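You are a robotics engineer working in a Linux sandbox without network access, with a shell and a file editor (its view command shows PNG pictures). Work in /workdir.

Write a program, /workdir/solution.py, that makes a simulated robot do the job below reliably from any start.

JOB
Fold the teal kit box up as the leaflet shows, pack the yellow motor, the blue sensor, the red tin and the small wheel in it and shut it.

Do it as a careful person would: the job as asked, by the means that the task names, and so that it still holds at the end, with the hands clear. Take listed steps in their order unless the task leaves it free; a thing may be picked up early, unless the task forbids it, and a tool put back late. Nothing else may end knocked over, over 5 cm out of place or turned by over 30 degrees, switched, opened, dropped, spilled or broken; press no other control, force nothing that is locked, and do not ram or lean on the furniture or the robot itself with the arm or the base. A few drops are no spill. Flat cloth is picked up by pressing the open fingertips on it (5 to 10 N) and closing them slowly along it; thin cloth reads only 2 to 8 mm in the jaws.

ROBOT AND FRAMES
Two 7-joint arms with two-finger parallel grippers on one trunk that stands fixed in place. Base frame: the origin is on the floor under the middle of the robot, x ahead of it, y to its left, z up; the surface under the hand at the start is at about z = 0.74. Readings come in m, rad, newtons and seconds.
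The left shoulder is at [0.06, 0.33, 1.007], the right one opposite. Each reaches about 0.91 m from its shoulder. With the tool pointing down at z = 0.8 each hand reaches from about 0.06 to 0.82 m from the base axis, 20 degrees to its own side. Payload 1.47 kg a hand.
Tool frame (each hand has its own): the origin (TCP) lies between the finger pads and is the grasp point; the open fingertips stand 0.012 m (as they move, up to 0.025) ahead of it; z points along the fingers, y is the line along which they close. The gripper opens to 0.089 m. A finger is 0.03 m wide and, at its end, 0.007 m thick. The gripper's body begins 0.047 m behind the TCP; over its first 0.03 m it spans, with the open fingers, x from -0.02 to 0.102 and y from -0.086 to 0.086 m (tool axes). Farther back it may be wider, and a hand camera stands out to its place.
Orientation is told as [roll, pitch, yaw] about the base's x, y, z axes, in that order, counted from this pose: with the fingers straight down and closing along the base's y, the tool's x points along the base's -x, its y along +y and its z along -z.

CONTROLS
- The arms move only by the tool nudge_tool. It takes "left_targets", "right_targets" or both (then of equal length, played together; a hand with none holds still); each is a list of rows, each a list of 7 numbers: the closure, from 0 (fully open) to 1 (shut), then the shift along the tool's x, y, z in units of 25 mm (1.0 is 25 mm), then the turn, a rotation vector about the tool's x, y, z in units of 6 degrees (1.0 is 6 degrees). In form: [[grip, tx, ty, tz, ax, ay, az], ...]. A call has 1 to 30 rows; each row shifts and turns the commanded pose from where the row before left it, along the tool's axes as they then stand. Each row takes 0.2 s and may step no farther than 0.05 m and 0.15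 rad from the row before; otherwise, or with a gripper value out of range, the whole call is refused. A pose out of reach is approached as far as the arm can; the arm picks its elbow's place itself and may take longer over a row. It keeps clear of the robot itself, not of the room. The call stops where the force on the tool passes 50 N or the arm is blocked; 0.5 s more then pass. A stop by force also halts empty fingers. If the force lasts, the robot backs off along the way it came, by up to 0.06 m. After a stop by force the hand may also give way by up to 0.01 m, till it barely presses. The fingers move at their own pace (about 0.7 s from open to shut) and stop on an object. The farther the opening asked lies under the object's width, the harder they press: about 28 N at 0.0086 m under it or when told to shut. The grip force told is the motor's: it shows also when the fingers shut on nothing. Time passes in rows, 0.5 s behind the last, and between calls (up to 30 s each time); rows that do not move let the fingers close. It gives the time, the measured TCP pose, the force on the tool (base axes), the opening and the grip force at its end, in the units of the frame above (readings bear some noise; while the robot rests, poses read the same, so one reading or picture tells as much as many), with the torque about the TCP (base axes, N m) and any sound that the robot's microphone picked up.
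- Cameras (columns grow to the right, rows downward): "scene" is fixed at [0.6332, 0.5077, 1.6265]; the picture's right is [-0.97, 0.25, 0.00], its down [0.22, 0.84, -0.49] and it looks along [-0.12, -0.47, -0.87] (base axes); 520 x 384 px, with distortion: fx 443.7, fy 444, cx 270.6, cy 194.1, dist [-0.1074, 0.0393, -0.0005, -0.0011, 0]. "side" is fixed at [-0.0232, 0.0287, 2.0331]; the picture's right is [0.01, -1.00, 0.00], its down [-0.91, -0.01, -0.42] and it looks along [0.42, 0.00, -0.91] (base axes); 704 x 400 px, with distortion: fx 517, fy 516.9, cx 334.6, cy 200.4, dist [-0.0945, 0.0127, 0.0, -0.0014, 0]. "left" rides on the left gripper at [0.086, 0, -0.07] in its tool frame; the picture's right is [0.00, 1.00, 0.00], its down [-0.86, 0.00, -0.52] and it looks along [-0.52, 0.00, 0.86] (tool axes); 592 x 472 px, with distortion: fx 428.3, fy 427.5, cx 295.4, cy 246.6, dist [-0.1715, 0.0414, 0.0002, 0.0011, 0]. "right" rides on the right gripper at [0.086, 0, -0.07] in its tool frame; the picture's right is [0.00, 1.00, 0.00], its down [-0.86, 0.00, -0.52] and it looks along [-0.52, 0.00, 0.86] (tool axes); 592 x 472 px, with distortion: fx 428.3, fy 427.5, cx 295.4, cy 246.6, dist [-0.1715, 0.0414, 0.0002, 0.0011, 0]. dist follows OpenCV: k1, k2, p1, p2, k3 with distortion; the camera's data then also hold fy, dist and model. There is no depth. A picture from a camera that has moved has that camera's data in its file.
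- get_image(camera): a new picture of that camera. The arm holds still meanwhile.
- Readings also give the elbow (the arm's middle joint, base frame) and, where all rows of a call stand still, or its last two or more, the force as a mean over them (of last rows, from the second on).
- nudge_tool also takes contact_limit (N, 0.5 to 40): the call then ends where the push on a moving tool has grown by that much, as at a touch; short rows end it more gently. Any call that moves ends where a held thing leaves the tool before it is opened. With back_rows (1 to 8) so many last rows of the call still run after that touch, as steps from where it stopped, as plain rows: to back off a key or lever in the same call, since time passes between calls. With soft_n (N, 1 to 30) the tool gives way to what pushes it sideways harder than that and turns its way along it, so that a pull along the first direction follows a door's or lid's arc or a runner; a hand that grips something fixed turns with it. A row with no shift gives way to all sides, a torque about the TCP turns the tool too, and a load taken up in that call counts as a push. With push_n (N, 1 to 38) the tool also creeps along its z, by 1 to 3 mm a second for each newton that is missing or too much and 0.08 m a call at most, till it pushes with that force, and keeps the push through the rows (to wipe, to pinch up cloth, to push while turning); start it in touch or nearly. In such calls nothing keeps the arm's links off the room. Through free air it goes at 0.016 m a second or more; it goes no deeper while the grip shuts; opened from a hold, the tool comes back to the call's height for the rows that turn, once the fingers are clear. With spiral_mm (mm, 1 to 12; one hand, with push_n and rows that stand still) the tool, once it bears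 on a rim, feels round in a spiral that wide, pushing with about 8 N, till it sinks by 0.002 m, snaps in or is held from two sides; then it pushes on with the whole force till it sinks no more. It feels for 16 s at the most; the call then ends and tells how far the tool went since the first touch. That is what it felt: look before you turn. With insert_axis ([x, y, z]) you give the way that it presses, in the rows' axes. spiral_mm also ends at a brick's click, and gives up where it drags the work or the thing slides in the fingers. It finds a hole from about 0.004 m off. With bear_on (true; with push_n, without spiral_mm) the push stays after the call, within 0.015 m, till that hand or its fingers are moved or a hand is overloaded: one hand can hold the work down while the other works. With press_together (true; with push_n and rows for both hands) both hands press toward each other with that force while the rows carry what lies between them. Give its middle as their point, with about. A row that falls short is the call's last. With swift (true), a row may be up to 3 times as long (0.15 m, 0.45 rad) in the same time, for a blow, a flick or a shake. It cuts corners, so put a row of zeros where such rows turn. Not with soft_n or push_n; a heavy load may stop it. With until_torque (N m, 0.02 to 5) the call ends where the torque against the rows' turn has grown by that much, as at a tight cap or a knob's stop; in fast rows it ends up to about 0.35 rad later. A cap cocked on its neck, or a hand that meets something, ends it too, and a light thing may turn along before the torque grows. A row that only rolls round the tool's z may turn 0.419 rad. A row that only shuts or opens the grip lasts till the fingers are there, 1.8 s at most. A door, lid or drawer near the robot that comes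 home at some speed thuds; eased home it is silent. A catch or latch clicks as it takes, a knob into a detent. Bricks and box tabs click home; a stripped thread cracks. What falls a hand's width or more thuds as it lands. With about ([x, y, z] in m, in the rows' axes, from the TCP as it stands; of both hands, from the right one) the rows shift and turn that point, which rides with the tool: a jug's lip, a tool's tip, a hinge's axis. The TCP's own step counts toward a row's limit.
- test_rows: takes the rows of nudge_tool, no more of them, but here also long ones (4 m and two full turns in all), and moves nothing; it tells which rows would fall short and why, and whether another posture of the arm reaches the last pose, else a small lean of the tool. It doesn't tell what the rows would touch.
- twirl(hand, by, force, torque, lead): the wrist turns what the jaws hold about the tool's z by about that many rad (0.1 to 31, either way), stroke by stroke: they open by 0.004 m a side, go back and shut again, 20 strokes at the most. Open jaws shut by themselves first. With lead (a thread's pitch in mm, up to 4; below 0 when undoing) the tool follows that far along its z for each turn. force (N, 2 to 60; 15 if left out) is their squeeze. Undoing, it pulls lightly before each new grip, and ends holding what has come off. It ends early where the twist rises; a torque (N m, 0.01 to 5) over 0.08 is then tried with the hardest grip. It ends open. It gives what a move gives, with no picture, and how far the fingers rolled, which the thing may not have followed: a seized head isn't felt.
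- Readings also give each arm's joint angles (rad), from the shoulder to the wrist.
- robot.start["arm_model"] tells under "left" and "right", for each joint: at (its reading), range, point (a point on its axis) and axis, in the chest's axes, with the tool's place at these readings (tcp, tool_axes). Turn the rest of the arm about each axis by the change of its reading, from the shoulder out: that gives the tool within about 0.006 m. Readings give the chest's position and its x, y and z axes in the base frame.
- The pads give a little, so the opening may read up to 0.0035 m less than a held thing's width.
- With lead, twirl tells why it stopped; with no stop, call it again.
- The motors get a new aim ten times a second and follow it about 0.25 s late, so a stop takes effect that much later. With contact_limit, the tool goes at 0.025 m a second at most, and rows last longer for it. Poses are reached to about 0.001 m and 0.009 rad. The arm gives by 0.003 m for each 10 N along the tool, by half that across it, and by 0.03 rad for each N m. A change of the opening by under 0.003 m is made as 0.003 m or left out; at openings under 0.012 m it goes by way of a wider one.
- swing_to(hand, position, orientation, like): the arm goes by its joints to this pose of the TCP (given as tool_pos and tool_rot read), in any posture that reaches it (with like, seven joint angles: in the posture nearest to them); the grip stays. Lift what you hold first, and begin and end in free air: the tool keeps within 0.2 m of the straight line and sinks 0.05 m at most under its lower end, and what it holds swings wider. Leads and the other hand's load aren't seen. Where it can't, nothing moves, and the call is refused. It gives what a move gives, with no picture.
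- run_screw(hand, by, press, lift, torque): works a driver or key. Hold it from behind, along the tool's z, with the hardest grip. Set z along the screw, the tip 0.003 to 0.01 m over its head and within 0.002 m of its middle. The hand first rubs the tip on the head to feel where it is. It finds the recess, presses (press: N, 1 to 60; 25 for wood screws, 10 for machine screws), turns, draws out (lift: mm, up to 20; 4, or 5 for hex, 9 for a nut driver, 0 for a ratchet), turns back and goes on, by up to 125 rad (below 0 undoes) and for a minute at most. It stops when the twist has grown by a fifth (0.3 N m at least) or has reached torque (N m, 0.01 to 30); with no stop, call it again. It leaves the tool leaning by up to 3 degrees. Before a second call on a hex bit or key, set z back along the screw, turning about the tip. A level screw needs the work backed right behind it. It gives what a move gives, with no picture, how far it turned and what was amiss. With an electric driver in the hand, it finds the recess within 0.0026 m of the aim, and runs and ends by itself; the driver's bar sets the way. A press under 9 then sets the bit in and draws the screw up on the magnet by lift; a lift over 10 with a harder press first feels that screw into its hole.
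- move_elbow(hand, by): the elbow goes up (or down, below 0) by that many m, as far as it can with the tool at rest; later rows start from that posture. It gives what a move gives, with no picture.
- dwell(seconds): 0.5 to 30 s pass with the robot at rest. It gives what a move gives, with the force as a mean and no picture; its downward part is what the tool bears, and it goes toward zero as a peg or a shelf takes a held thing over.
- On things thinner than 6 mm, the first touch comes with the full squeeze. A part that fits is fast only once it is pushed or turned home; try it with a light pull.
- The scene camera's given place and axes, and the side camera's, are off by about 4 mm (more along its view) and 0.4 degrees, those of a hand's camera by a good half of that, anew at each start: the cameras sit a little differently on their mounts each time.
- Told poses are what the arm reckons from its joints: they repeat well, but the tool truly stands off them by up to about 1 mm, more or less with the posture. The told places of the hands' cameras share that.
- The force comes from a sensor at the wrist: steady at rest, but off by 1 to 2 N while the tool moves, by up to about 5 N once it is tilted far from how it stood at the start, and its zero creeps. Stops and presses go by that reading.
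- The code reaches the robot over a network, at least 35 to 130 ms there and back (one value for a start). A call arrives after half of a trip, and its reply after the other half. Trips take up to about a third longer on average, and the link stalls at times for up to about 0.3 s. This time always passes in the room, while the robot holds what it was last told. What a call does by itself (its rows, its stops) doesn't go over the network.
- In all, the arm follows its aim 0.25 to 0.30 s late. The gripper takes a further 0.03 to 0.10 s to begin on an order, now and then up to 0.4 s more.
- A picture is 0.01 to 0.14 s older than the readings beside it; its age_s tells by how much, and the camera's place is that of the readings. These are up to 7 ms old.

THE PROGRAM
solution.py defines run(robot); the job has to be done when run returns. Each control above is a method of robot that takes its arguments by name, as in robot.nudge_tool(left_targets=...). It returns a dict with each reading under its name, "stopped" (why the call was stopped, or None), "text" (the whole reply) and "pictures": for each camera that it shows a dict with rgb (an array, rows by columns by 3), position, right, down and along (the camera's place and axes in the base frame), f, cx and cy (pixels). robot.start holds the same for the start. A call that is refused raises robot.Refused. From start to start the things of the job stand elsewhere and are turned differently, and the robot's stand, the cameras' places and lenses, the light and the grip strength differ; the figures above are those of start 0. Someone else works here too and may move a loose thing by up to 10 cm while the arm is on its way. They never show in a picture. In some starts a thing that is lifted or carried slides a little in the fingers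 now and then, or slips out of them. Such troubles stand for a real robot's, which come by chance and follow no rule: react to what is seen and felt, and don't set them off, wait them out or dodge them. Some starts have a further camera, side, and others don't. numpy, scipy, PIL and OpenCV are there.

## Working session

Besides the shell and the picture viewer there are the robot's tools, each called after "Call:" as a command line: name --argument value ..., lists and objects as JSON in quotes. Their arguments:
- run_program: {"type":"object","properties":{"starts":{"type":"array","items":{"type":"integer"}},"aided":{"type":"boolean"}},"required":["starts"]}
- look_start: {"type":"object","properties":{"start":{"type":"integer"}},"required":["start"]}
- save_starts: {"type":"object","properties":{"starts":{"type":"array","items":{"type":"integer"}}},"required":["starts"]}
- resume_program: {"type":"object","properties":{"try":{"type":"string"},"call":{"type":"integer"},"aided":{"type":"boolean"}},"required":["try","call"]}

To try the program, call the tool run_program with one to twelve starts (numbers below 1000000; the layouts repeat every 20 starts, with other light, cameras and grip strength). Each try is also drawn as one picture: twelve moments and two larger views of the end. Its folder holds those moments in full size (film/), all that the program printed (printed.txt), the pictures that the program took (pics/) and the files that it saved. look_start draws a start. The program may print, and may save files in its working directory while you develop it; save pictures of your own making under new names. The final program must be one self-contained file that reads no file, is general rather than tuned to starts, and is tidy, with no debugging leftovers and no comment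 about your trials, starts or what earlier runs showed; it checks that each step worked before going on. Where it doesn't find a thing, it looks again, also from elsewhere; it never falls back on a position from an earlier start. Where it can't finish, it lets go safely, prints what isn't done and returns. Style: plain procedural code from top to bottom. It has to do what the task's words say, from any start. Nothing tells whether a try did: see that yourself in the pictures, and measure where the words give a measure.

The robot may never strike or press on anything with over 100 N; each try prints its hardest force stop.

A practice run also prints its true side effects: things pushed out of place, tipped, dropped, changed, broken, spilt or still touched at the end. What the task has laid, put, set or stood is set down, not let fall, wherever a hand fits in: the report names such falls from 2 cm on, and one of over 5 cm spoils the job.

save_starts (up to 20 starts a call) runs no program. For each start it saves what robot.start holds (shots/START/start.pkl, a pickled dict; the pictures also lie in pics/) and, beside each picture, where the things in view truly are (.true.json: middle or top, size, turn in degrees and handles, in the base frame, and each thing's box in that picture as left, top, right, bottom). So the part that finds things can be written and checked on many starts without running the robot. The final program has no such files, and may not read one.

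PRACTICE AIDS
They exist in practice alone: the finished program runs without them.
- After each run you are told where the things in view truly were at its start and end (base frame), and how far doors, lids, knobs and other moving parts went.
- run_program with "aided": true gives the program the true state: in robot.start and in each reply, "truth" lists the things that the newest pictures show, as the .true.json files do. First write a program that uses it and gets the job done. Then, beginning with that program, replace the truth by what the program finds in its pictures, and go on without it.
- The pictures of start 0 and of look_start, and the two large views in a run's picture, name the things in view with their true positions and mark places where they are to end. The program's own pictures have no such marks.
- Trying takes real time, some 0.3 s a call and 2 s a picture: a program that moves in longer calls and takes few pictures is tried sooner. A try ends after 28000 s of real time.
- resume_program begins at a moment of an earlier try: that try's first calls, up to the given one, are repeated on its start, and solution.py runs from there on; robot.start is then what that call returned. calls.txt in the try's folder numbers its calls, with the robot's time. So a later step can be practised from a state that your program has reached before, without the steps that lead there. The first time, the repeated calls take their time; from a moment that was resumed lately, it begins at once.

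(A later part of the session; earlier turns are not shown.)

Call:
run_program --starts '[0]' --aided true

```text
start 0: the program ran to its end; ended at 16 s after 17 calls; force stops 0; side effects: none; picture: runs/002_start0/film.png
truly, at the start (base frame, m): teal kit box middle [0.513, -0.012, 0.741], turned 161.0 degrees; yellow motor middle [0.362, 0.253, 0.749], turned -110.0 degrees; teal kit box inside top [0.512, -0.014, 0.743], turned 161.0 degrees; blue sensor middle [0.461, 0.3, 0.749], turned -99.0 degrees; red tin middle [0.535, 0.246, 0.749], turned -95.0 degrees; small wheel middle [0.648, 0.285, 0.749], turned -108.0 degrees; teal kit box back wall middle [0.477, -0.114, 0.741], turned to -0.0 degrees (shut 90.0, open 0.0); teal kit box right back ear middle [0.363, -0.073, 0.741], turned to 0.0 degrees (shut 90.0, open 0.0); teal kit box lid middle [0.443, -0.211, 0.741], turned to 0.0 degrees (shut 90.0, open 0.0); teal kit box right side middle [0.399, 0.028, 0.741], turned to 0.0 degrees (shut 90.0, open 0.0); teal kit box right lid wing middle [0.338, -0.178, 0.741], turned to 0.0 degrees (shut 90.0, open 0.0); teal kit box left back ear middle [0.591, -0.153, 0.741], turned to 0.0 degrees (shut 90.0, open 0.0); teal kit box left side middle [0.627, -0.052, 0.741], turned to 0.0 degrees (shut 90.0, open 0.0); teal kit box left lid wing middle [0.545, -0.251, 0.741], turned to 0.0 degrees (shut 90.0, open 0.0); teal kit box front wall middle [0.549, 0.09, 0.741], turned to -0.0 degrees (shut 90.0, open 0.0); teal kit box lid flap middle [0.41, -0.304, 0.741], turned to 0.0 degrees (shut 90.0, open 0.0)
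truly, at the end (base frame, m): teal kit box middle [0.513, -0.012, 0.741], turned 161.0 degrees; yellow motor middle [0.362, 0.253, 0.749], turned -110.0 degrees; teal kit box inside top [0.512, -0.014, 0.743], turned 161.0 degrees; blue sensor middle [0.461, 0.3, 0.749], turned -99.0 degrees; red tin middle [0.535, 0.246, 0.749], turned -95.0 degrees; small wheel middle [0.648, 0.285, 0.749], turned -108.0 degrees; teal kit box lid middle [0.443, -0.211, 0.741], turned to 0.0 degrees (shut 90.0, open 0.0); teal kit box right lid wing middle [0.338, -0.178, 0.741], turned to 0.0 degrees (shut 90.0, open 0.0); teal kit box lid flap middle [0.41, -0.304, 0.741], turned to 0.0 degrees (shut 90.0, open 0.0); teal kit box back wall middle [0.477, -0.114, 0.741], turned to -0.0 degrees (shut 90.0, open 0.0); teal kit box left lid wing middle [0.545, -0.251, 0.741], turned to 0.0 degrees (shut 90.0, open 0.0); teal kit box right back ear middle [0.363, -0.073, 0.741], turned to 0.0 degrees (shut 90.0, open 0.0); teal kit box left back ear middle [0.591, -0.153, 0.741], turned to 0.0 degrees (shut 90.0, open 0.0); teal kit box right side middle [0.399, 0.028, 0.741], turned to 0.0 degrees (shut 90.0, open 0.0); teal kit box right front ear middle [0.435, 0.129, 0.741], turned to -0.0 degrees (shut 90.0, open 0.0); teal kit box inner wall middle [0.568, 0.146, 0.741], turned to -0.0 degrees (shut 90.0, open 0.0)
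truly, parts that move: teal kit box back wall turns from 90 (shut) to 0 (open) degrees: -0 at the start, -0 to -0 on the way, -0 at the end; teal kit box right back ear turns from 90 (shut) to 0 (open) degrees: 0 at the start, 0 to 0 on the way, 0 at the end; teal kit box lid turns from 90 (shut) to 0 (open) degrees: 0 at the start, 0 to 0 on the way, 0 at the end; teal kit box right side turns from 90 (shut) to 0 (open) degrees: 0 at the start, 0 to 0 on the way, 0 at the end; teal kit box right lid wing turns from 90 (shut) to 0 (open) degrees: 0 at the start, 0 to 0 on the way, 0 at the end; teal kit box left back ear turns from 90 (shut) to 0 (open) degrees: 0 at the start, 0 to 0 on the way, 0 at the end; teal kit box left side turns from 90 (shut) to 0 (open) degrees: 0 at the start, 0 to 0 on the way, 0 at the end; teal kit box left lid wing turns from 90 (shut) to 0 (open) degrees: 0 at the start, 0 to 0 on the way, 0 at the end
[0.048, 0.025, 0.019], 'yaw': -99.0, 'tilt': 0, 'foot_top_z': [0.74, 0.759]}, {'name': 'red tin', 'centre': [0.535, 0.246, 0.749], 'size': [0.044, 0.044, 0.018], 'yaw': -95.0, 'tilt': 0, 'foot_top_z': [0.74, 0.758]}, {'name': 'small wheel', 'centre': [0.648, 0.285, 0.749], 'size': [0.054, 0.054, 0.018], 'yaw': -108.0, 'tilt': 0, 'foot_top_z': [0.74, 0.758]}, {'name': 'teal kit box lid', 'centre': [0.443, -0.211, 0.741], 'moves': 'turns', 'axis': [-0.94, 0.33, 0.0], 'pivot': [0.468, -0.139, 0.741], 'now': 0.0, 'shut_open': [90.0, 0.0]}, {'name': 'teal kit box right lid wing', 'centre': [0.338, -0.178, 0.741], 'handles': [[0.318, -0.184, 0.741]], 'moves': 'turns', 'axis': [0.33, 0.94, 0.0], 'pivot': [0.358, -0.182, 0.741], 'now': 0.0, 'shut_open': [90.0, 0.0]}, {'name': 'teal kit box lid flap', 'centre': [0.41, -0.304, 0.741], 'handles': [[0.405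, -0.318, 0.741]], 'moves': 'turns', 'axis': [-0.94, 0.33, 0.0], 'pivot': [0.417, -0.283, 0.741], 'now': 0.0, 'shut_open': [90.0, 0.0]}, {'name': 'teal kit box back wall', 'centre': [0.477, -0.114, 0.741], 'moves': 'turns', 'axis': [-0.94, 0.33, 0.0], 'pivot': [0.486, -0.089, 0.741], 'now': -0.0, 'shut_open': [90.0, 0.0]}, {'name': 'teal kit box left lid wing', 'centre': [0.545, -0.251, 0.741], 'handles': [[0.557, -0.268, 0.741]], 'moves': 'turns', 'axis': [-0.33, -0.94, 0.0], 'pivot': [0.527, -0.241, 0.741], 'now': 0.0, 'shut_open': [90.0, 0.0]}, {'name': 'teal kit box right back ear', 'centre': [0.363, -0.073, 0.741], 'handles': [[0.36, -0.096, 0.741]], 'moves': 'turns', 'axis': [-0.94, 0.33, 0.0], 'pivot': [0.372, -0.045, 0.741], 'now': 0.0, 'shut_open': [90.0, 0.0]}, {'name': 'teal kit box left back ear', 'centre': [0.591, -0.153, 0.741], 'handles': [[0.573, -0.171, 0.741]], 'moves': 'turns', 'axis': [-0.94, 0.33, 0.0], 'pivot': [0.601, -0.126, 0.741], 'now': 0.0, 'shut_open': [90.0, 0.0]}, {'name': 'teal kit box right side', 'centre': [0.399, 0.028, 0.741], 'moves': 'turns', 'axis': [0.33, 0.94, 0.0], 'pivot': [0.424, 0.019, 0.741], 'now': 0.0, 'shut_open': [90.0, 0.0]}, {'name': 'teal kit box right front ear', 'centre': [0.435, 0.129, 0.741], 'handles': [[0.446, 0.149, 0.741]], 'moves': 'turns', 'axis': [0.94, -0.33, 0.0], 'pivot': [0.424, 0.102, 0.741], 'now': -0.0, 'shut_open': [90.0, 0.0]}, {'name': 'teal kit box inner wall', 'centre': [0.568, 0.146, 0.741], 'handles': [[0.574, 0.163, 0.741]], 'moves': 'turns', 'axis': [0.94, -0.33, 0.0], 'pivot': [0.56, 0.121, 0.741], 'now': -0.0, 'shut_open': [90.0, 0.0]}]
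```

```bash
cd /workdir; ls -R runs/002_start0; cat runs/002_start0/printed.txt | head -70; cat runs/002_start0/calls.txt
```

```text
runs/002_start0:
calls.txt
film
film.png
look0.pkl
pics
printed.txt
solution.py

runs/002_start0/film:
00_0s.png
01_0s.png
02_5s.png
03_5s.png
04_5s.png
05_11s.png
06_11s.png
07_16s.png
08_16s.png
09_16s.png
10_16s.png
11_16s.png

runs/002_start0/pics:
000_left.json
000_left.png
000_right.json
000_right.png
000_scene.json
000_scene.png
000_side.json
000_side.png
002_right.json
002_right.png
004_right.json
004_right.png
007_right.json
007_right.png
009_right.json
009_right.png
011_right.json
011_right.png
015_right.json
015_right.png
017_right.json
017_right.png
020_right.json
020_right.png
t: 1.6
left_tool_pos: [0.466, 0.4133, 0.9838]
left_tool_rot: [0.0, 0.0, 0.002]
left_contact_force: [-0.1, -0.2, 0.2]
left_moment: [0.02, -0.02, -0.01]
left_opening: 0.0888
left_gripper_force: 0.0
left_joint angles: [-1.443, -0.468, 1.082, 2.178, 0.436, 1.227, 2.578]
left_elbow: [0.0919, 0.2149, 1.2801]
right_tool_pos: [0.5997, -0.0302, 0.9999]
right_tool_rot: [-0.002, -0.433, -0.002]
right_contact_force: [0.6, 0.1, 0.2]
right_moment: [0.0, 0.09, -0.01]
right_opening: 0.0888
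right_gripper_force: 0.1
right_joint angles: [0.482, 0.229, 0.098, 1.792, -0.363, 0.785, -2.353]
right_elbow: [0.162, -0.2711, 1.2809]
right joints allow a turn about the tool's z of: [5.585, -0.698]
chest position: [-0.0003, -0.0, 1.0071]
chest axes: [[1.0, 0.0001, 0.0], [-0.0001, 1.0, 0.0], [0.0, 0.0, 1.0]]
dict_keys([])
taken
dict_keys(['stopped', 'text', 'taken', 'truth', 'pictures'])
t: 12.0
left_tool_pos: [0.4661, 0.4132, 0.9837]
left_tool_rot: [0.0, 0.0, 0.002]
left_contact_force: [0.1, 0.0, -0.2]
left_moment: [0.0, 0.02, 0.0]
left_opening: 0.0888
left_gripper_force: 0.1
left_joint angles: [-1.442, -0.468, 1.082, 2.178, 0.436, 1.227, 2.578]
left_elbow: [0.0919, 0.2149, 1.2801]
right_tool_pos: [0.5159, 0.0475, 0.9984]
right_tool_rot: [-0.002, 0.421, -0.005]
right_contact_force: [-0.8, 0.0, 0.0]
right_moment: [0.0, -0.12, 0.0]
right_opening: 0.0888
right_gripper_force: 0.2
right_joint angles: [0.517, 0.949, 0.234, 0.527, 0.079, 2.007, -2.429]
right_elbow: [0.287, -0.187, 1.1359]
right hand out of reach, approached as far as the arm can: row 4 (row 4: the arm is stretched; short by 0.023 m and 0.122 rad)
right joints allow a turn about the tool's z of: [5.585, -0.698]
chest position: [-0.0002, 0.0001, 1.0071]
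chest axes: [[1.0, 0.0001, -0.0001], [-0.0001, 1.0, 0.0], [0.0001, 0.0, 1.0]]
t: 13.7
left_tool_pos: [0.4661, 0.4129, 0.9838]
left_tool_rot: [0.0, 0.0, 0.0]
left_contact_force: [-0.2, 0.0, 0.1]
left_moment: [0.01, -0.01, 0.01]
left_opening: 0.0888
left_gripper_force: 0.1
left_joint angles: [-1.442, -0.466, 1.082, 2.178, 0.436, 1.229, 2.58]
left_elbow: [0.0919, 0.2149, 1.2801]
right_tool_pos: [0.4497, -0.0711, 1.0008]
right_tool_rot: [-0.002, 0.536, 0.0]
right_contact_force: [-0.6, 0.3, -0.3]
right_moment: [-0.04, -0.07, 0.03]
right_opening: 0.0888
right_gripper_force: 0.0
right_joint angles: [0.267, 0.394, 0.248, 1.442, 0.162, 1.787, -2.627]
right_elbow: [0.2111, -0.276, 1.258]
right joints allow a turn about the tool's z of: [5.934, -0.524]
chest position: [-0.0003, -0.0, 1.0071]
chest axes: [[1.0, -0.0001, 0.0], [0.0001, 1.0, 0.0], [0.0, 0.0, 1.0]]
t: 15.9
left_tool_pos: [0.466, 0.413, 0.9838]
left_tool_rot: [0.0, 0.0, 0.002]
left_contact_force: [-0.1, -0.3, 0.0]
left_moment: [0.04, -0.02, 0.0]
left_opening: 0.0888
1 1.6 s nudge_tool
2 1.6 s get_image
3 3.8 s nudge_tool
4 3.8 s get_image
5 5.4 s nudge_tool
6 5.5 s get_image
7 6.8 s nudge_tool
8 6.9 s get_image
9 8.6 s nudge_tool
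10 8.7 s get_image
11 10.6 s nudge_tool
12 12.0 s nudge_tool
13 12.1 s get_image
14 13.7 s nudge_tool
15 13.8 s get_image
16 15.9 s nudge_tool
17 15.9 s get_image
```

View /workdir/runs/002_start0/film.png

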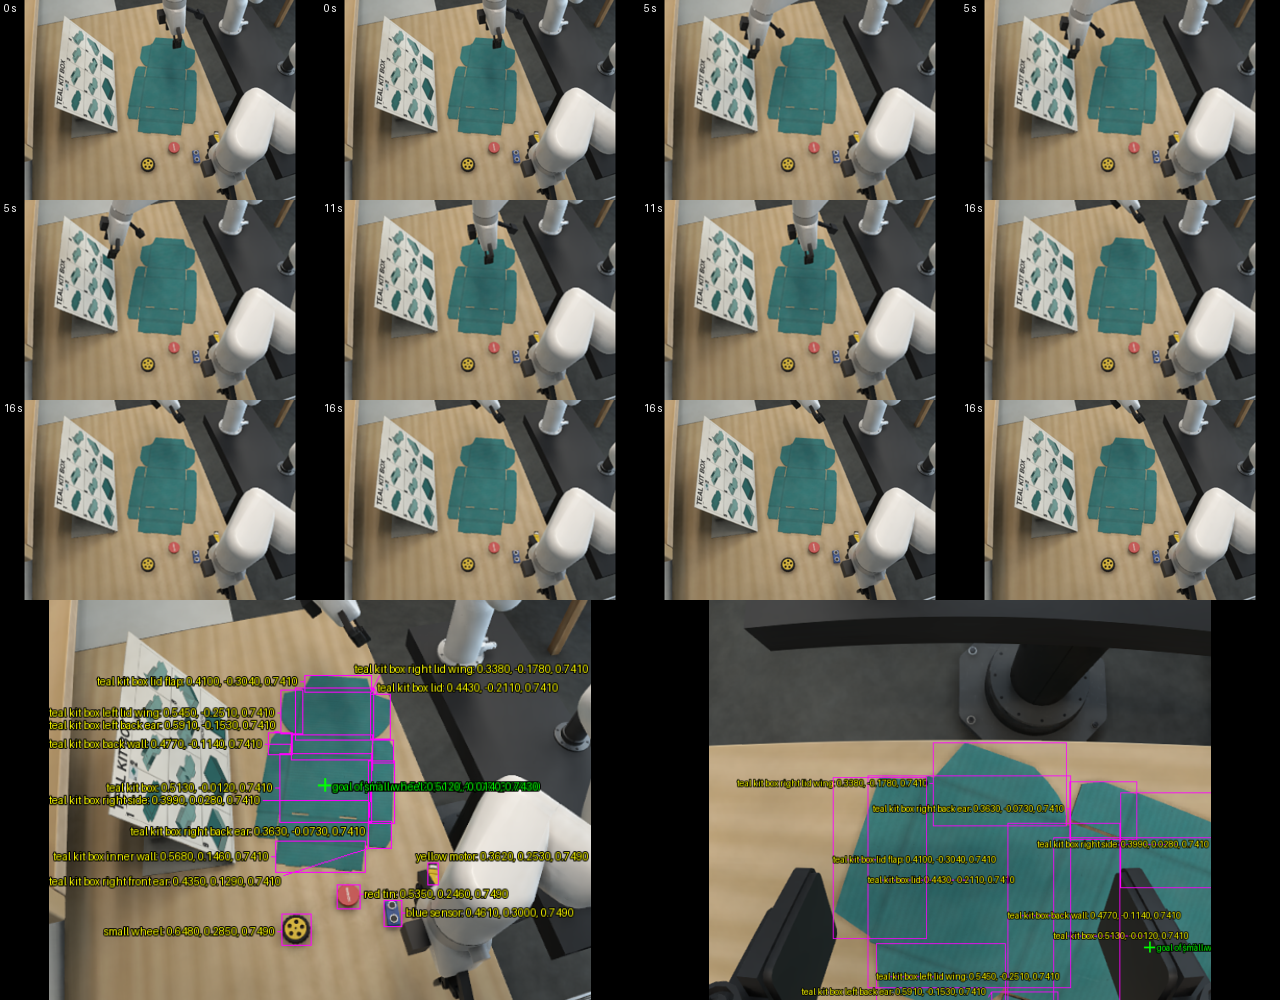

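```bash
cd /workdir; python3 -c "
import pickle,cv2,numpy as np
o=pickle.load(open('runs/002_start0/look0.pkl','rb'))
f=lambda k:cv2.resize(o[k]['rgb'][::-1,::-1,::-1],None,fx=1.6,fy=1.6,interpolation=cv2.INTER_CUBIC)
cv2.imwrite('dev/a.png',np.vstack([np.hstack([f('l1'),f('l2')]),np.hstack([f('l4'),f('l3')])]))
cv2.imwrite('dev/b.png',np.vstack([np.hstack([f('l0'),f('b0')]),np.hstack([f('b1'),f('b2')])]))
"
```

```text
(no output)
```

View /workdir/dev/a.png

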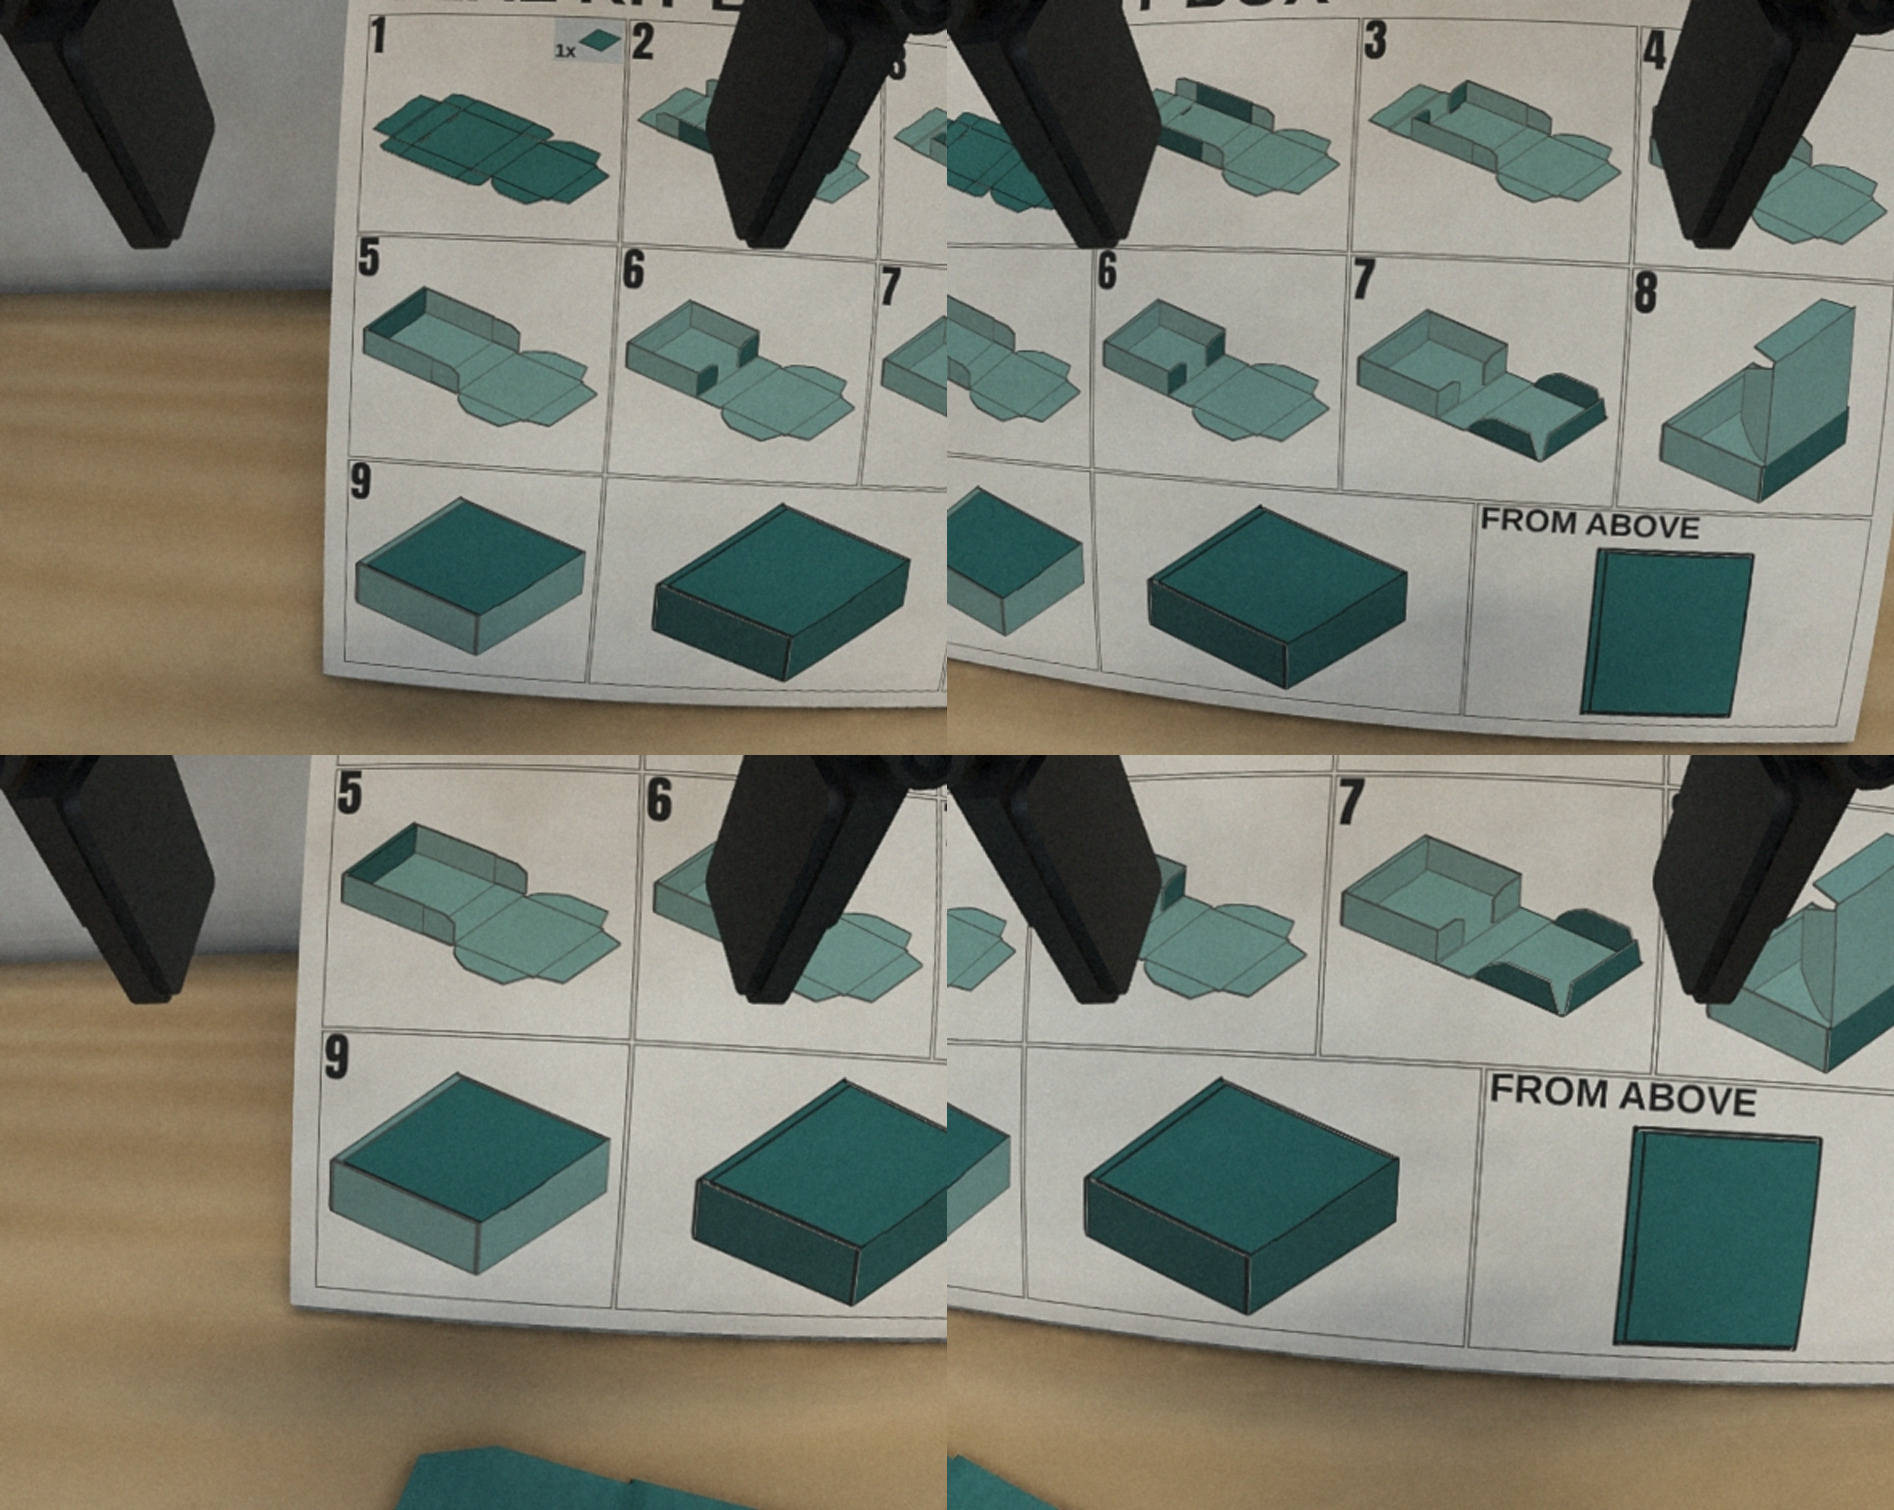

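View /workdir/dev/b.png

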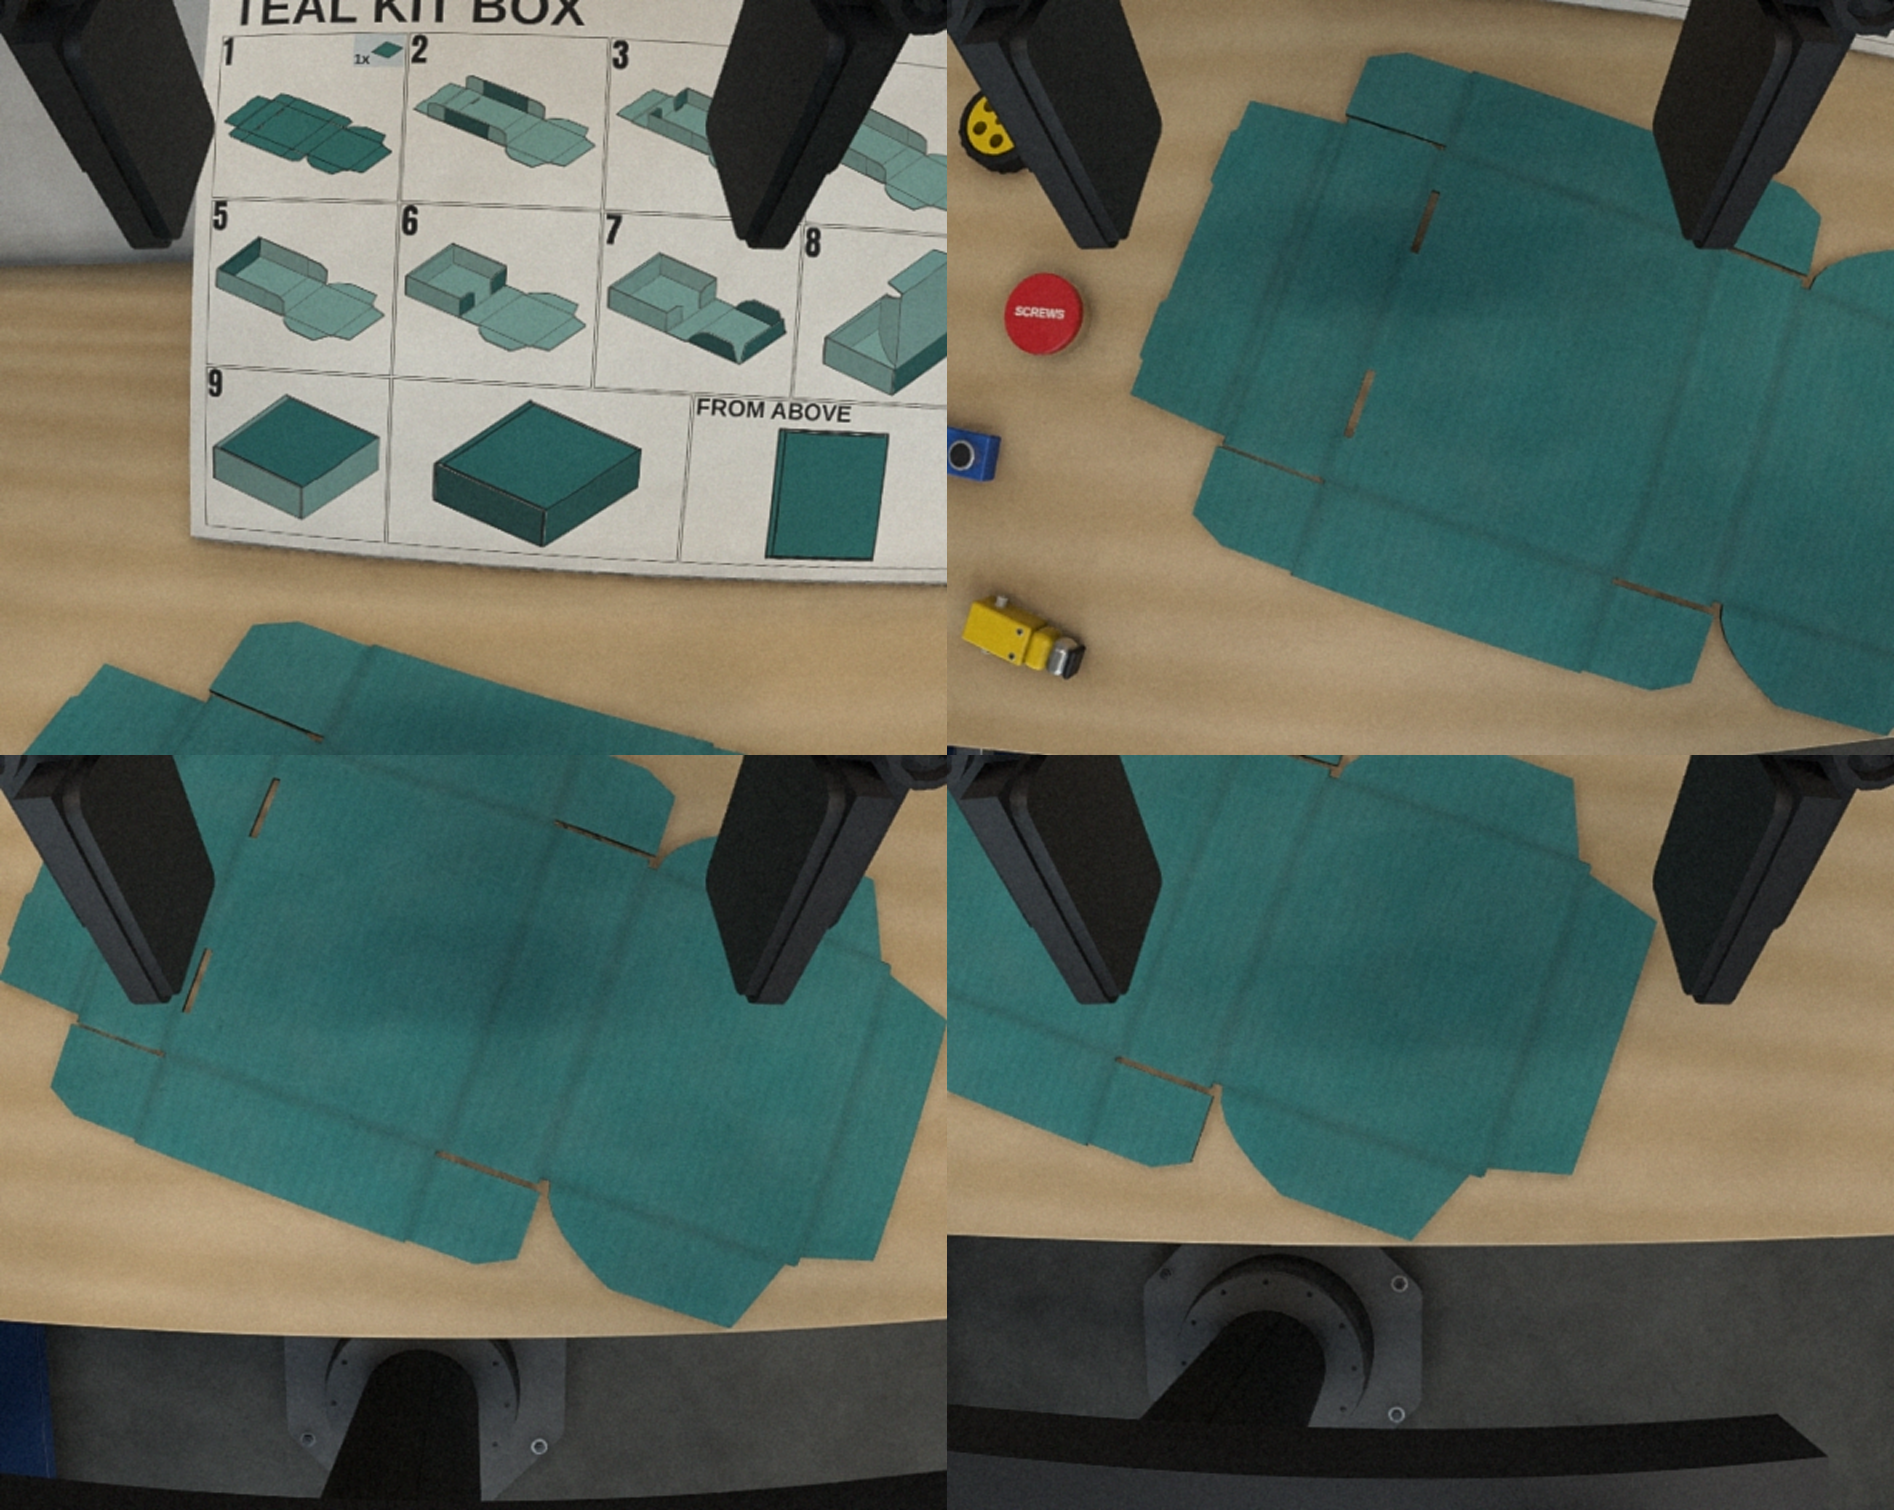

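```bash
cd /workdir; cat > dev/cam.py <<'E'
import numpy as np, cv2
def project(c,P):
    P=np.asarray(P,float)-c['position']
    z=P@c['along']; x=P@c['right']/z; y=P@c['down']/z
    k1,k2,p1,p2,k3=c['dist']; r2=x*x+y*y; k=1+k1*r2+k2*r2**2+k3*r2**3
    xd=x*k+2*p1*x*y+p2*(r2+2*x*x); yd=y*k+p1*(r2+2*y*y)+2*p2*x*y
    return np.stack([c['f']*xd+c['cx'],c['fy']*yd+c['cy']],-1)
def rectify(c,o,psi,z,xr,yr,res):
    X,Y=np.meshgrid(np.arange(xr[1],xr[0],-res),np.arange(yr[1],yr[0],-res),indexing='ij')
    cs,sn=np.cos(psi),np.sin(psi)
    P=np.stack([o[0]+cs*X-sn*Y,o[1]+sn*X+cs*Y,np.full_like(X,z)],-1)
    uv=project(c,P).astype(np.float32)
    return cv2.remap(c['rgb'],uv[...,0],uv[...,1],cv2.INTER_CUBIC)
E
python3 -c "
import sys; sys.path.insert(0,'dev')
from cam import *
import pickle
o=pickle.load(open('runs/002_start0/look0.pkl','rb'))
res=0.00025
for k,yr in (('b0',(-0.14,0.21)),('b2',(-0.35,0.0))):
    im=rectify(o[k],(0.513,-0.012),np.radians(-19.3),0.743,(-0.16,0.16),yr,res)
    im=np.clip((im.astype(float)-30)*1.8,0,255).astype(np.uint8)
    for x in np.arange(-0.15,0.16,0.01):
        r=int(round((0.16-x)/res))
        for y in np.arange(yr[0],yr[1],0.01):
            c=int(round((yr[1]-y)/res)); cv2.circle(im,(c,r),1,(255,255,0),-1)
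        cv2.putText(im,'%d'%round(x*1000),(0,r+4),0,0.4,(255,0,0))
    for y in np.arange(yr[0],yr[1],0.01):
        c=int(round((yr[1]-y)/res)); cv2.putText(im,'%d'%round(y*1000),(c-14,14),0,0.4,(255,0,0))
    cv2.imwrite('dev/%s.png'%k,im[...,::-1])
"
```

```text
(no output)
```

View /workdir/dev/b0.png

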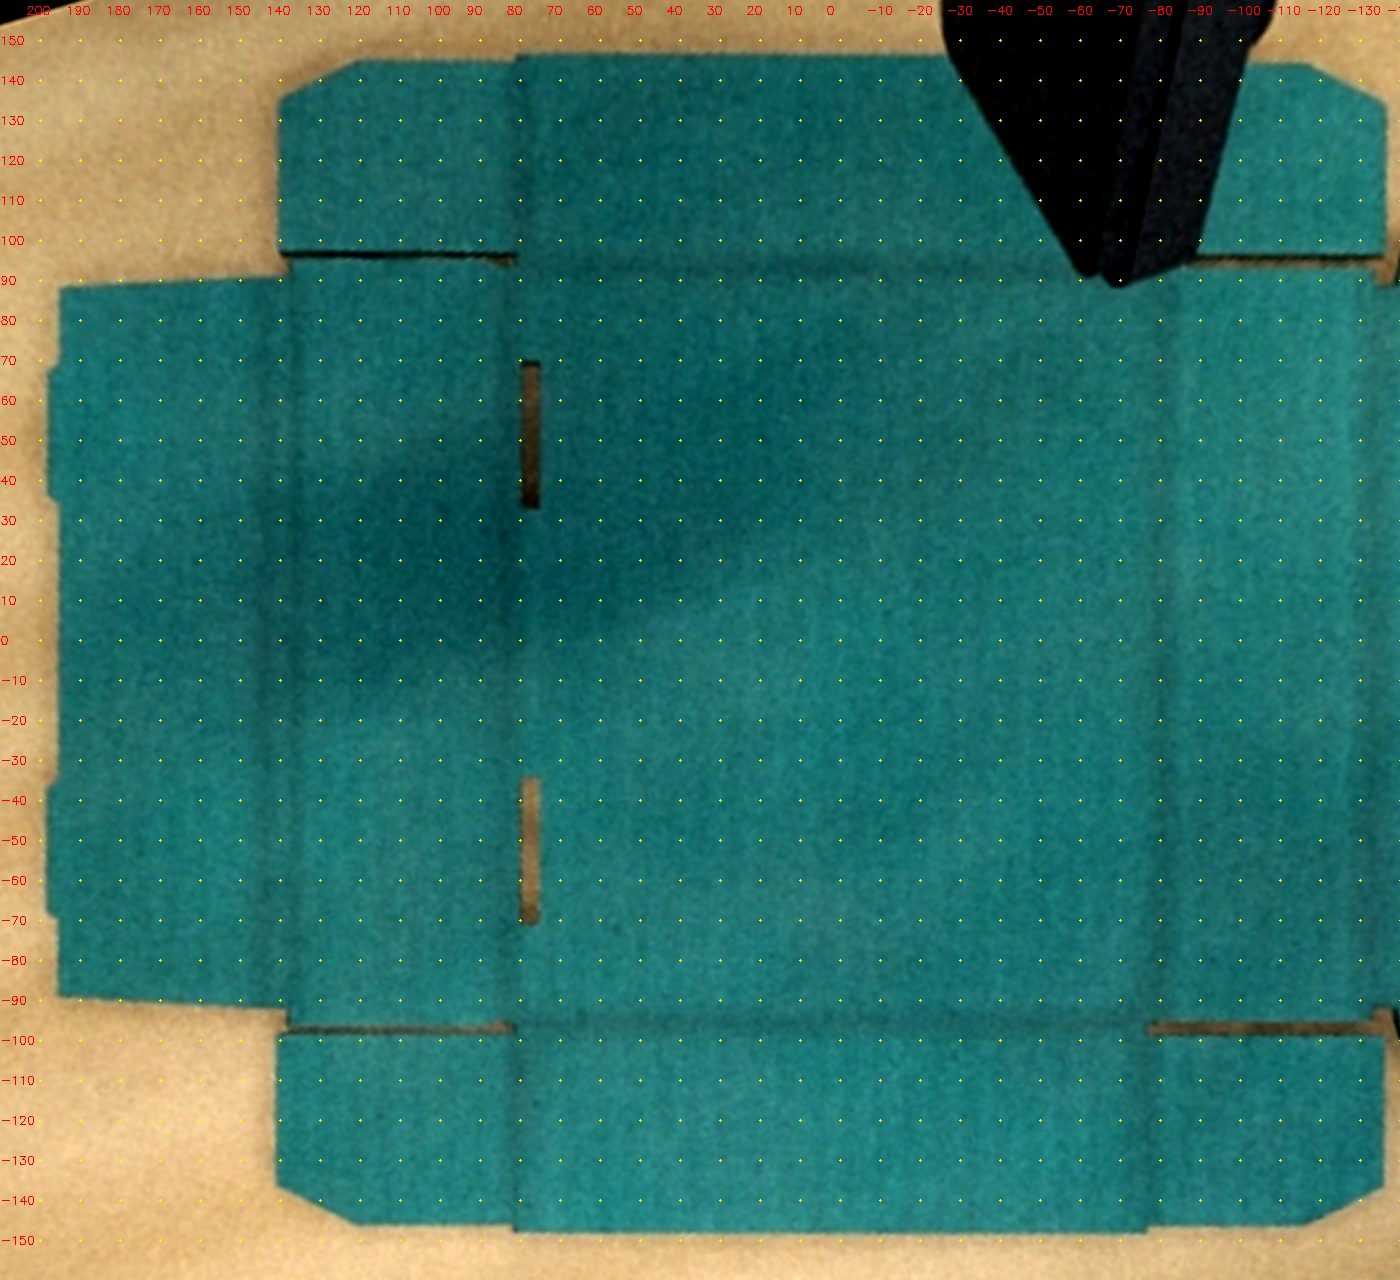

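View /workdir/dev/b2.png

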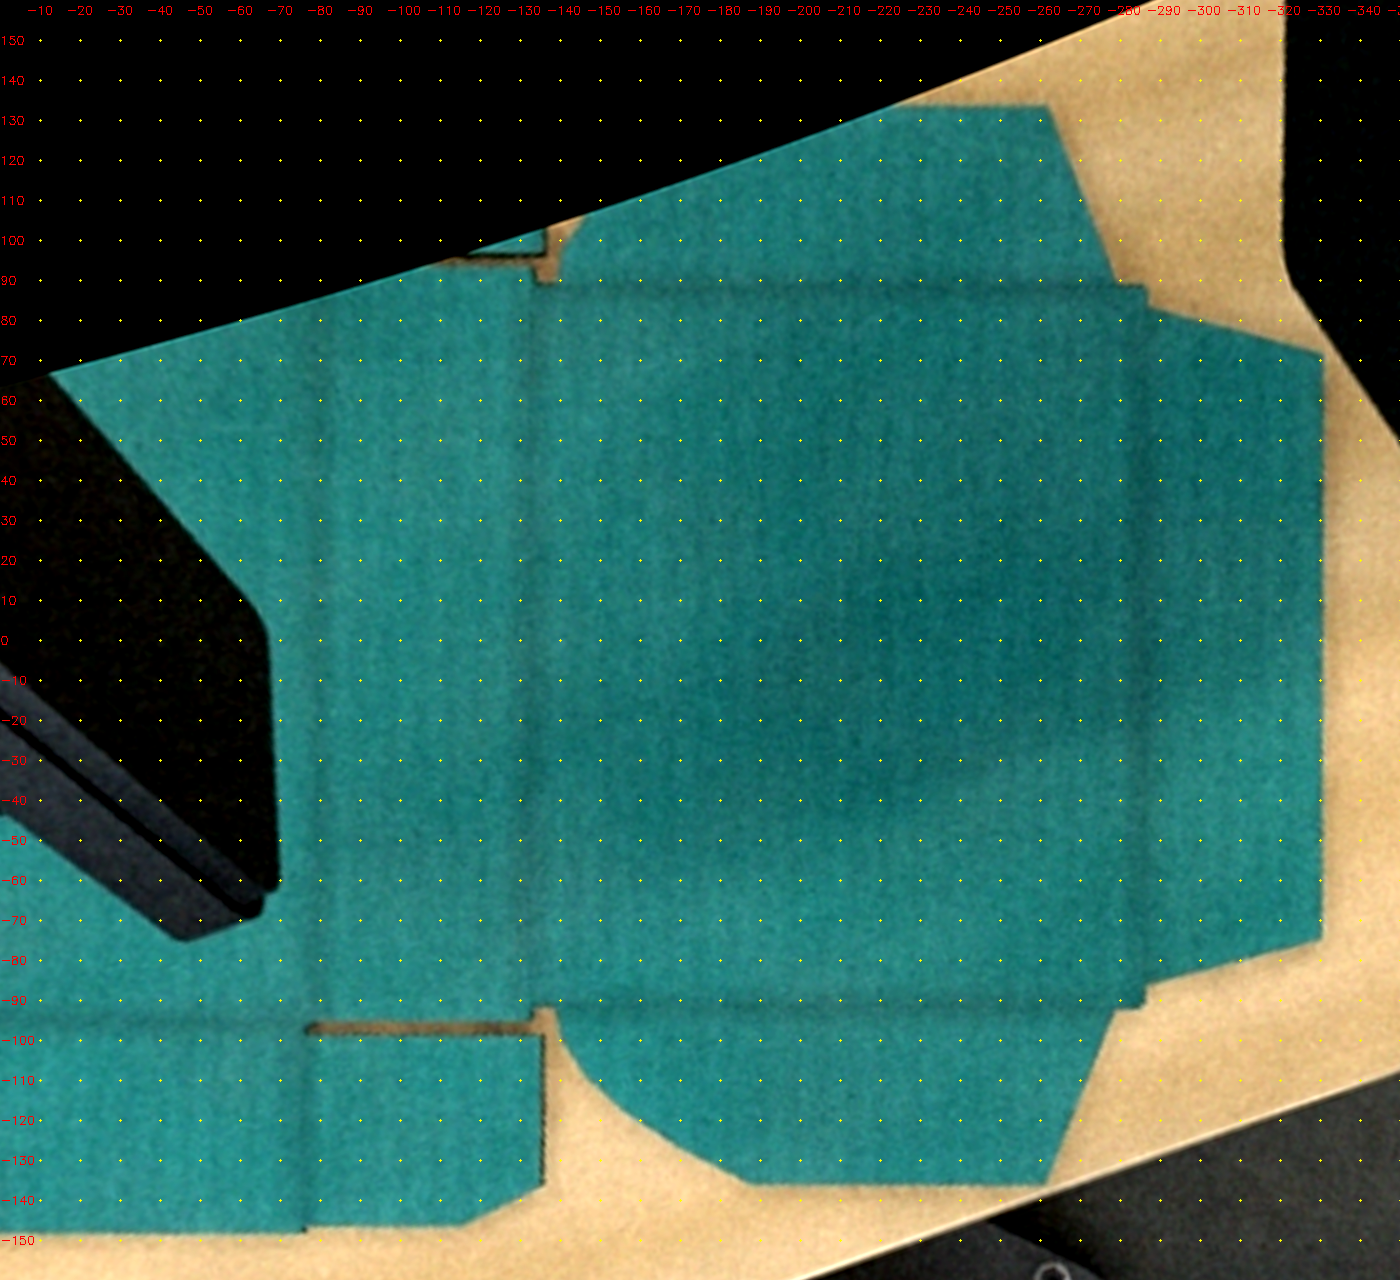

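```bash
cd /workdir
cat > dev/lib1.py <<'E'
import numpy as np, cv2, pickle, time
from scipy.spatial.transform import Rotation as Rot
np.set_printoptions(precision=4,suppress=True,linewidth=200)
R0=np.diag([-1.,1.,-1.])
def rpyR(r): return Rot.from_euler('xyz',r).as_matrix()@R0
def Rz(d): return Rot.from_euler('z',d,degrees=True).as_matrix()
def Rx(d): return Rot.from_euler('x',d,degrees=True).as_matrix()
def Ry(d): return Rot.from_euler('y',d,degrees=True).as_matrix()
class S: pass
def init(robot):
    S.robot=robot; S.last=robot.start; S.T={}
    S.grip={h:float(np.clip(1-S.last[h+'_opening']/0.0888,0,1)) for h in('left','right')}
    upd(robot.start)
def upd(r):
    for t in r.get('truth') or []: S.T[t['name'].replace('teal kit box ','')]=t
def setbox():
    b=S.T['teal kit box']; S.o=np.array([b['centre'][0],b['centre'][1],0.74])
    a=S.T['back wall']['axis']; 
    S.B=Rz(b['yaw']-180)
def W(x,y,z): return S.o+S.B@np.array([x,y,z])/1000
def inB(p): return S.B.T@(np.array(p)-S.o)*1000
def pose(h): return np.array(S.last[h+'_tool_pos']), rpyR(S.last[h+'_tool_rot'])
def rows_to(p0,Ra,p1,R1,g,step=0.04,ang=0.14,n=None):
    rv=Rot.from_matrix(Ra.T@R1).as_rotvec()
    if n is None: n=max(1,int(np.ceil(max(np.linalg.norm(p1-p0)/step,np.linalg.norm(rv)/ang))))
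    out=[];R=Ra
    for i in range(n):
        out.append([g]+list(R.T@(p1-p0)/n/0.025)+list(rv/n/np.radians(6)))
        R=R@Rot.from_rotvec(rv/n).as_matrix()
    return out
def send(h,rows,**kw):
    for i in range(0,len(rows),30):
        S.last=S.robot.nudge_tool(**{h+'_targets':rows[i:i+30]},**kw); upd(S.last)
        for l in S.last['text'].split('\n'):
            if not any(l.startswith(k) for k in('t:','left_','right_','chest','truth')) and 'joints allow' not in l: print('   |',l[:250])
        if S.last['stopped']: break
    return S.last
def path(h,pts,g=None,step=0.04,**kw):
    if g is not None: S.grip[h]=g
    p0,Ra=pose(h); rows=[]
    for p,R in pts:
        rows+=rows_to(p0,Ra,np.array(p,float),R,S.grip[h],step); p0,Ra=np.array(p,float),R
    return send(h,rows,**kw)
def go(h,p,R,g=None,step=0.04,**kw): return path(h,[(p,R)],g,step,**kw)
def swing(h,p,R,like=None):
    kw={} if like is None else {'like':like}
    S.last=S.robot.swing_to(hand=h,position=list(map(float,p)),orientation=list(map(float,Rot.from_matrix(R@R0.T).as_euler('xyz'))),**kw); upd(S.last)
def pic(c):
    r=S.robot.get_image(camera=c); upd(r); return r['pictures'][c]
def show(tag,h=None):
    s='%s t=%.1f'%(tag,S.last['t'])
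    for k in ([h] if h else ['left','right']):
        s+=' %s p=%s F=%s o=%.1f'%(k[0],np.round(inB(pose(k)[0]),1),np.round(S.B.T@np.array(S.last[k+'_contact_force']),1),1000*S.last[k+'_opening'])
    b=S.T['teal kit box']
    s+=' box=%s,%g,%g '%(np.round(inB(b['centre'])),b['yaw'],b['tilt'])
    s+=' '.join('%s=%g'%(''.join(w[0] for w in n.split()),t['now']) for n,t in S.T.items() if abs(t.get('now',0))>0.5)
    print(s)
E
cat dev/lib1.py > solution.py; cat >> solution.py <<'E'
def run(robot):
    init(robot); setbox()
    print(list(S.T))
    D=R0
    for g in (0,0.5,1):
        go('left',[0.40,0.42,0.775],Rz(-90)@D,g=g)
        send('left',[[g,0,0,0,0,0,0]]*3)
        go('left',[0.40,0.42,0.74],Rz(-90)@D,step=0.002,contact_limit=3)
        print(g,S.last['left_tool_pos'],S.last['left_contact_force'],S.last['left_opening'])
        send('left',[[g,0,0,0,0,0,0]]*3)
        print(g,S.last['left_tool_pos'],S.last['left_contact_force'],S.last['left_opening'])
        go('left',[0.40,0.42,0.775],Rz(-90)@D)
    go('left',[0.40,0.35,0.9],Rz(-90)@D,g=0)
    Rr=S.B@Rx(25)@Rz(90)@D
    swing('right',W(40,-50,150),Rr)
    print(S.last['text'])
    tip=Rr[:,2]*0.025
    go('right',W(40,-50,20)-tip,Rr,g=1)
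    go('right',W(40,-50,0)-tip,Rr,step=0.002,contact_limit=3); show('touch')
    send('right',[[1,0,0,0,0,0,0]]*5,push_n=12,bear_on=True); show('press')
    Rl=S.B@Ry(-6)@Rz(-90)@D
    off=Rl@np.array([0,0.0444,0.012])
    if (S.B.T@off)[0]>0: off=Rl@np.array([0,-0.0444,0.012])
    print(S.B.T@off)
    go('left',W(-153,40,100)-off,Rl); go('left',W(-153,40,12)-off,Rl); show('above')
    go('left',W(-153,40,-5)-off,Rl,step=0.002,contact_limit=2); show('table'); print(inB(pose('left')[0]+off))
    z=inB(pose('left')[0]+off)[2]+0.8
    go('left',W(-153,40,z)-off,Rl)
    go('left',W(-140,40,z)-off,Rl,step=0.001,contact_limit=4); show('edge'); 
    q=inB(pose('left')[0]+off); print(q)
    pic('left')
    for a in range(5,50,5):
        r=53.3-0.02*a
        go('left',W(q[0]+53.3-r*np.cos(np.radians(a)),40,z+r*np.sin(np.radians(a)))-off,Rl,step=0.003); show('a%d'%a,'left')
        if a in (15,45): pic('side'); pic('left'); show('pic')
E
```

```text
(no output)
```

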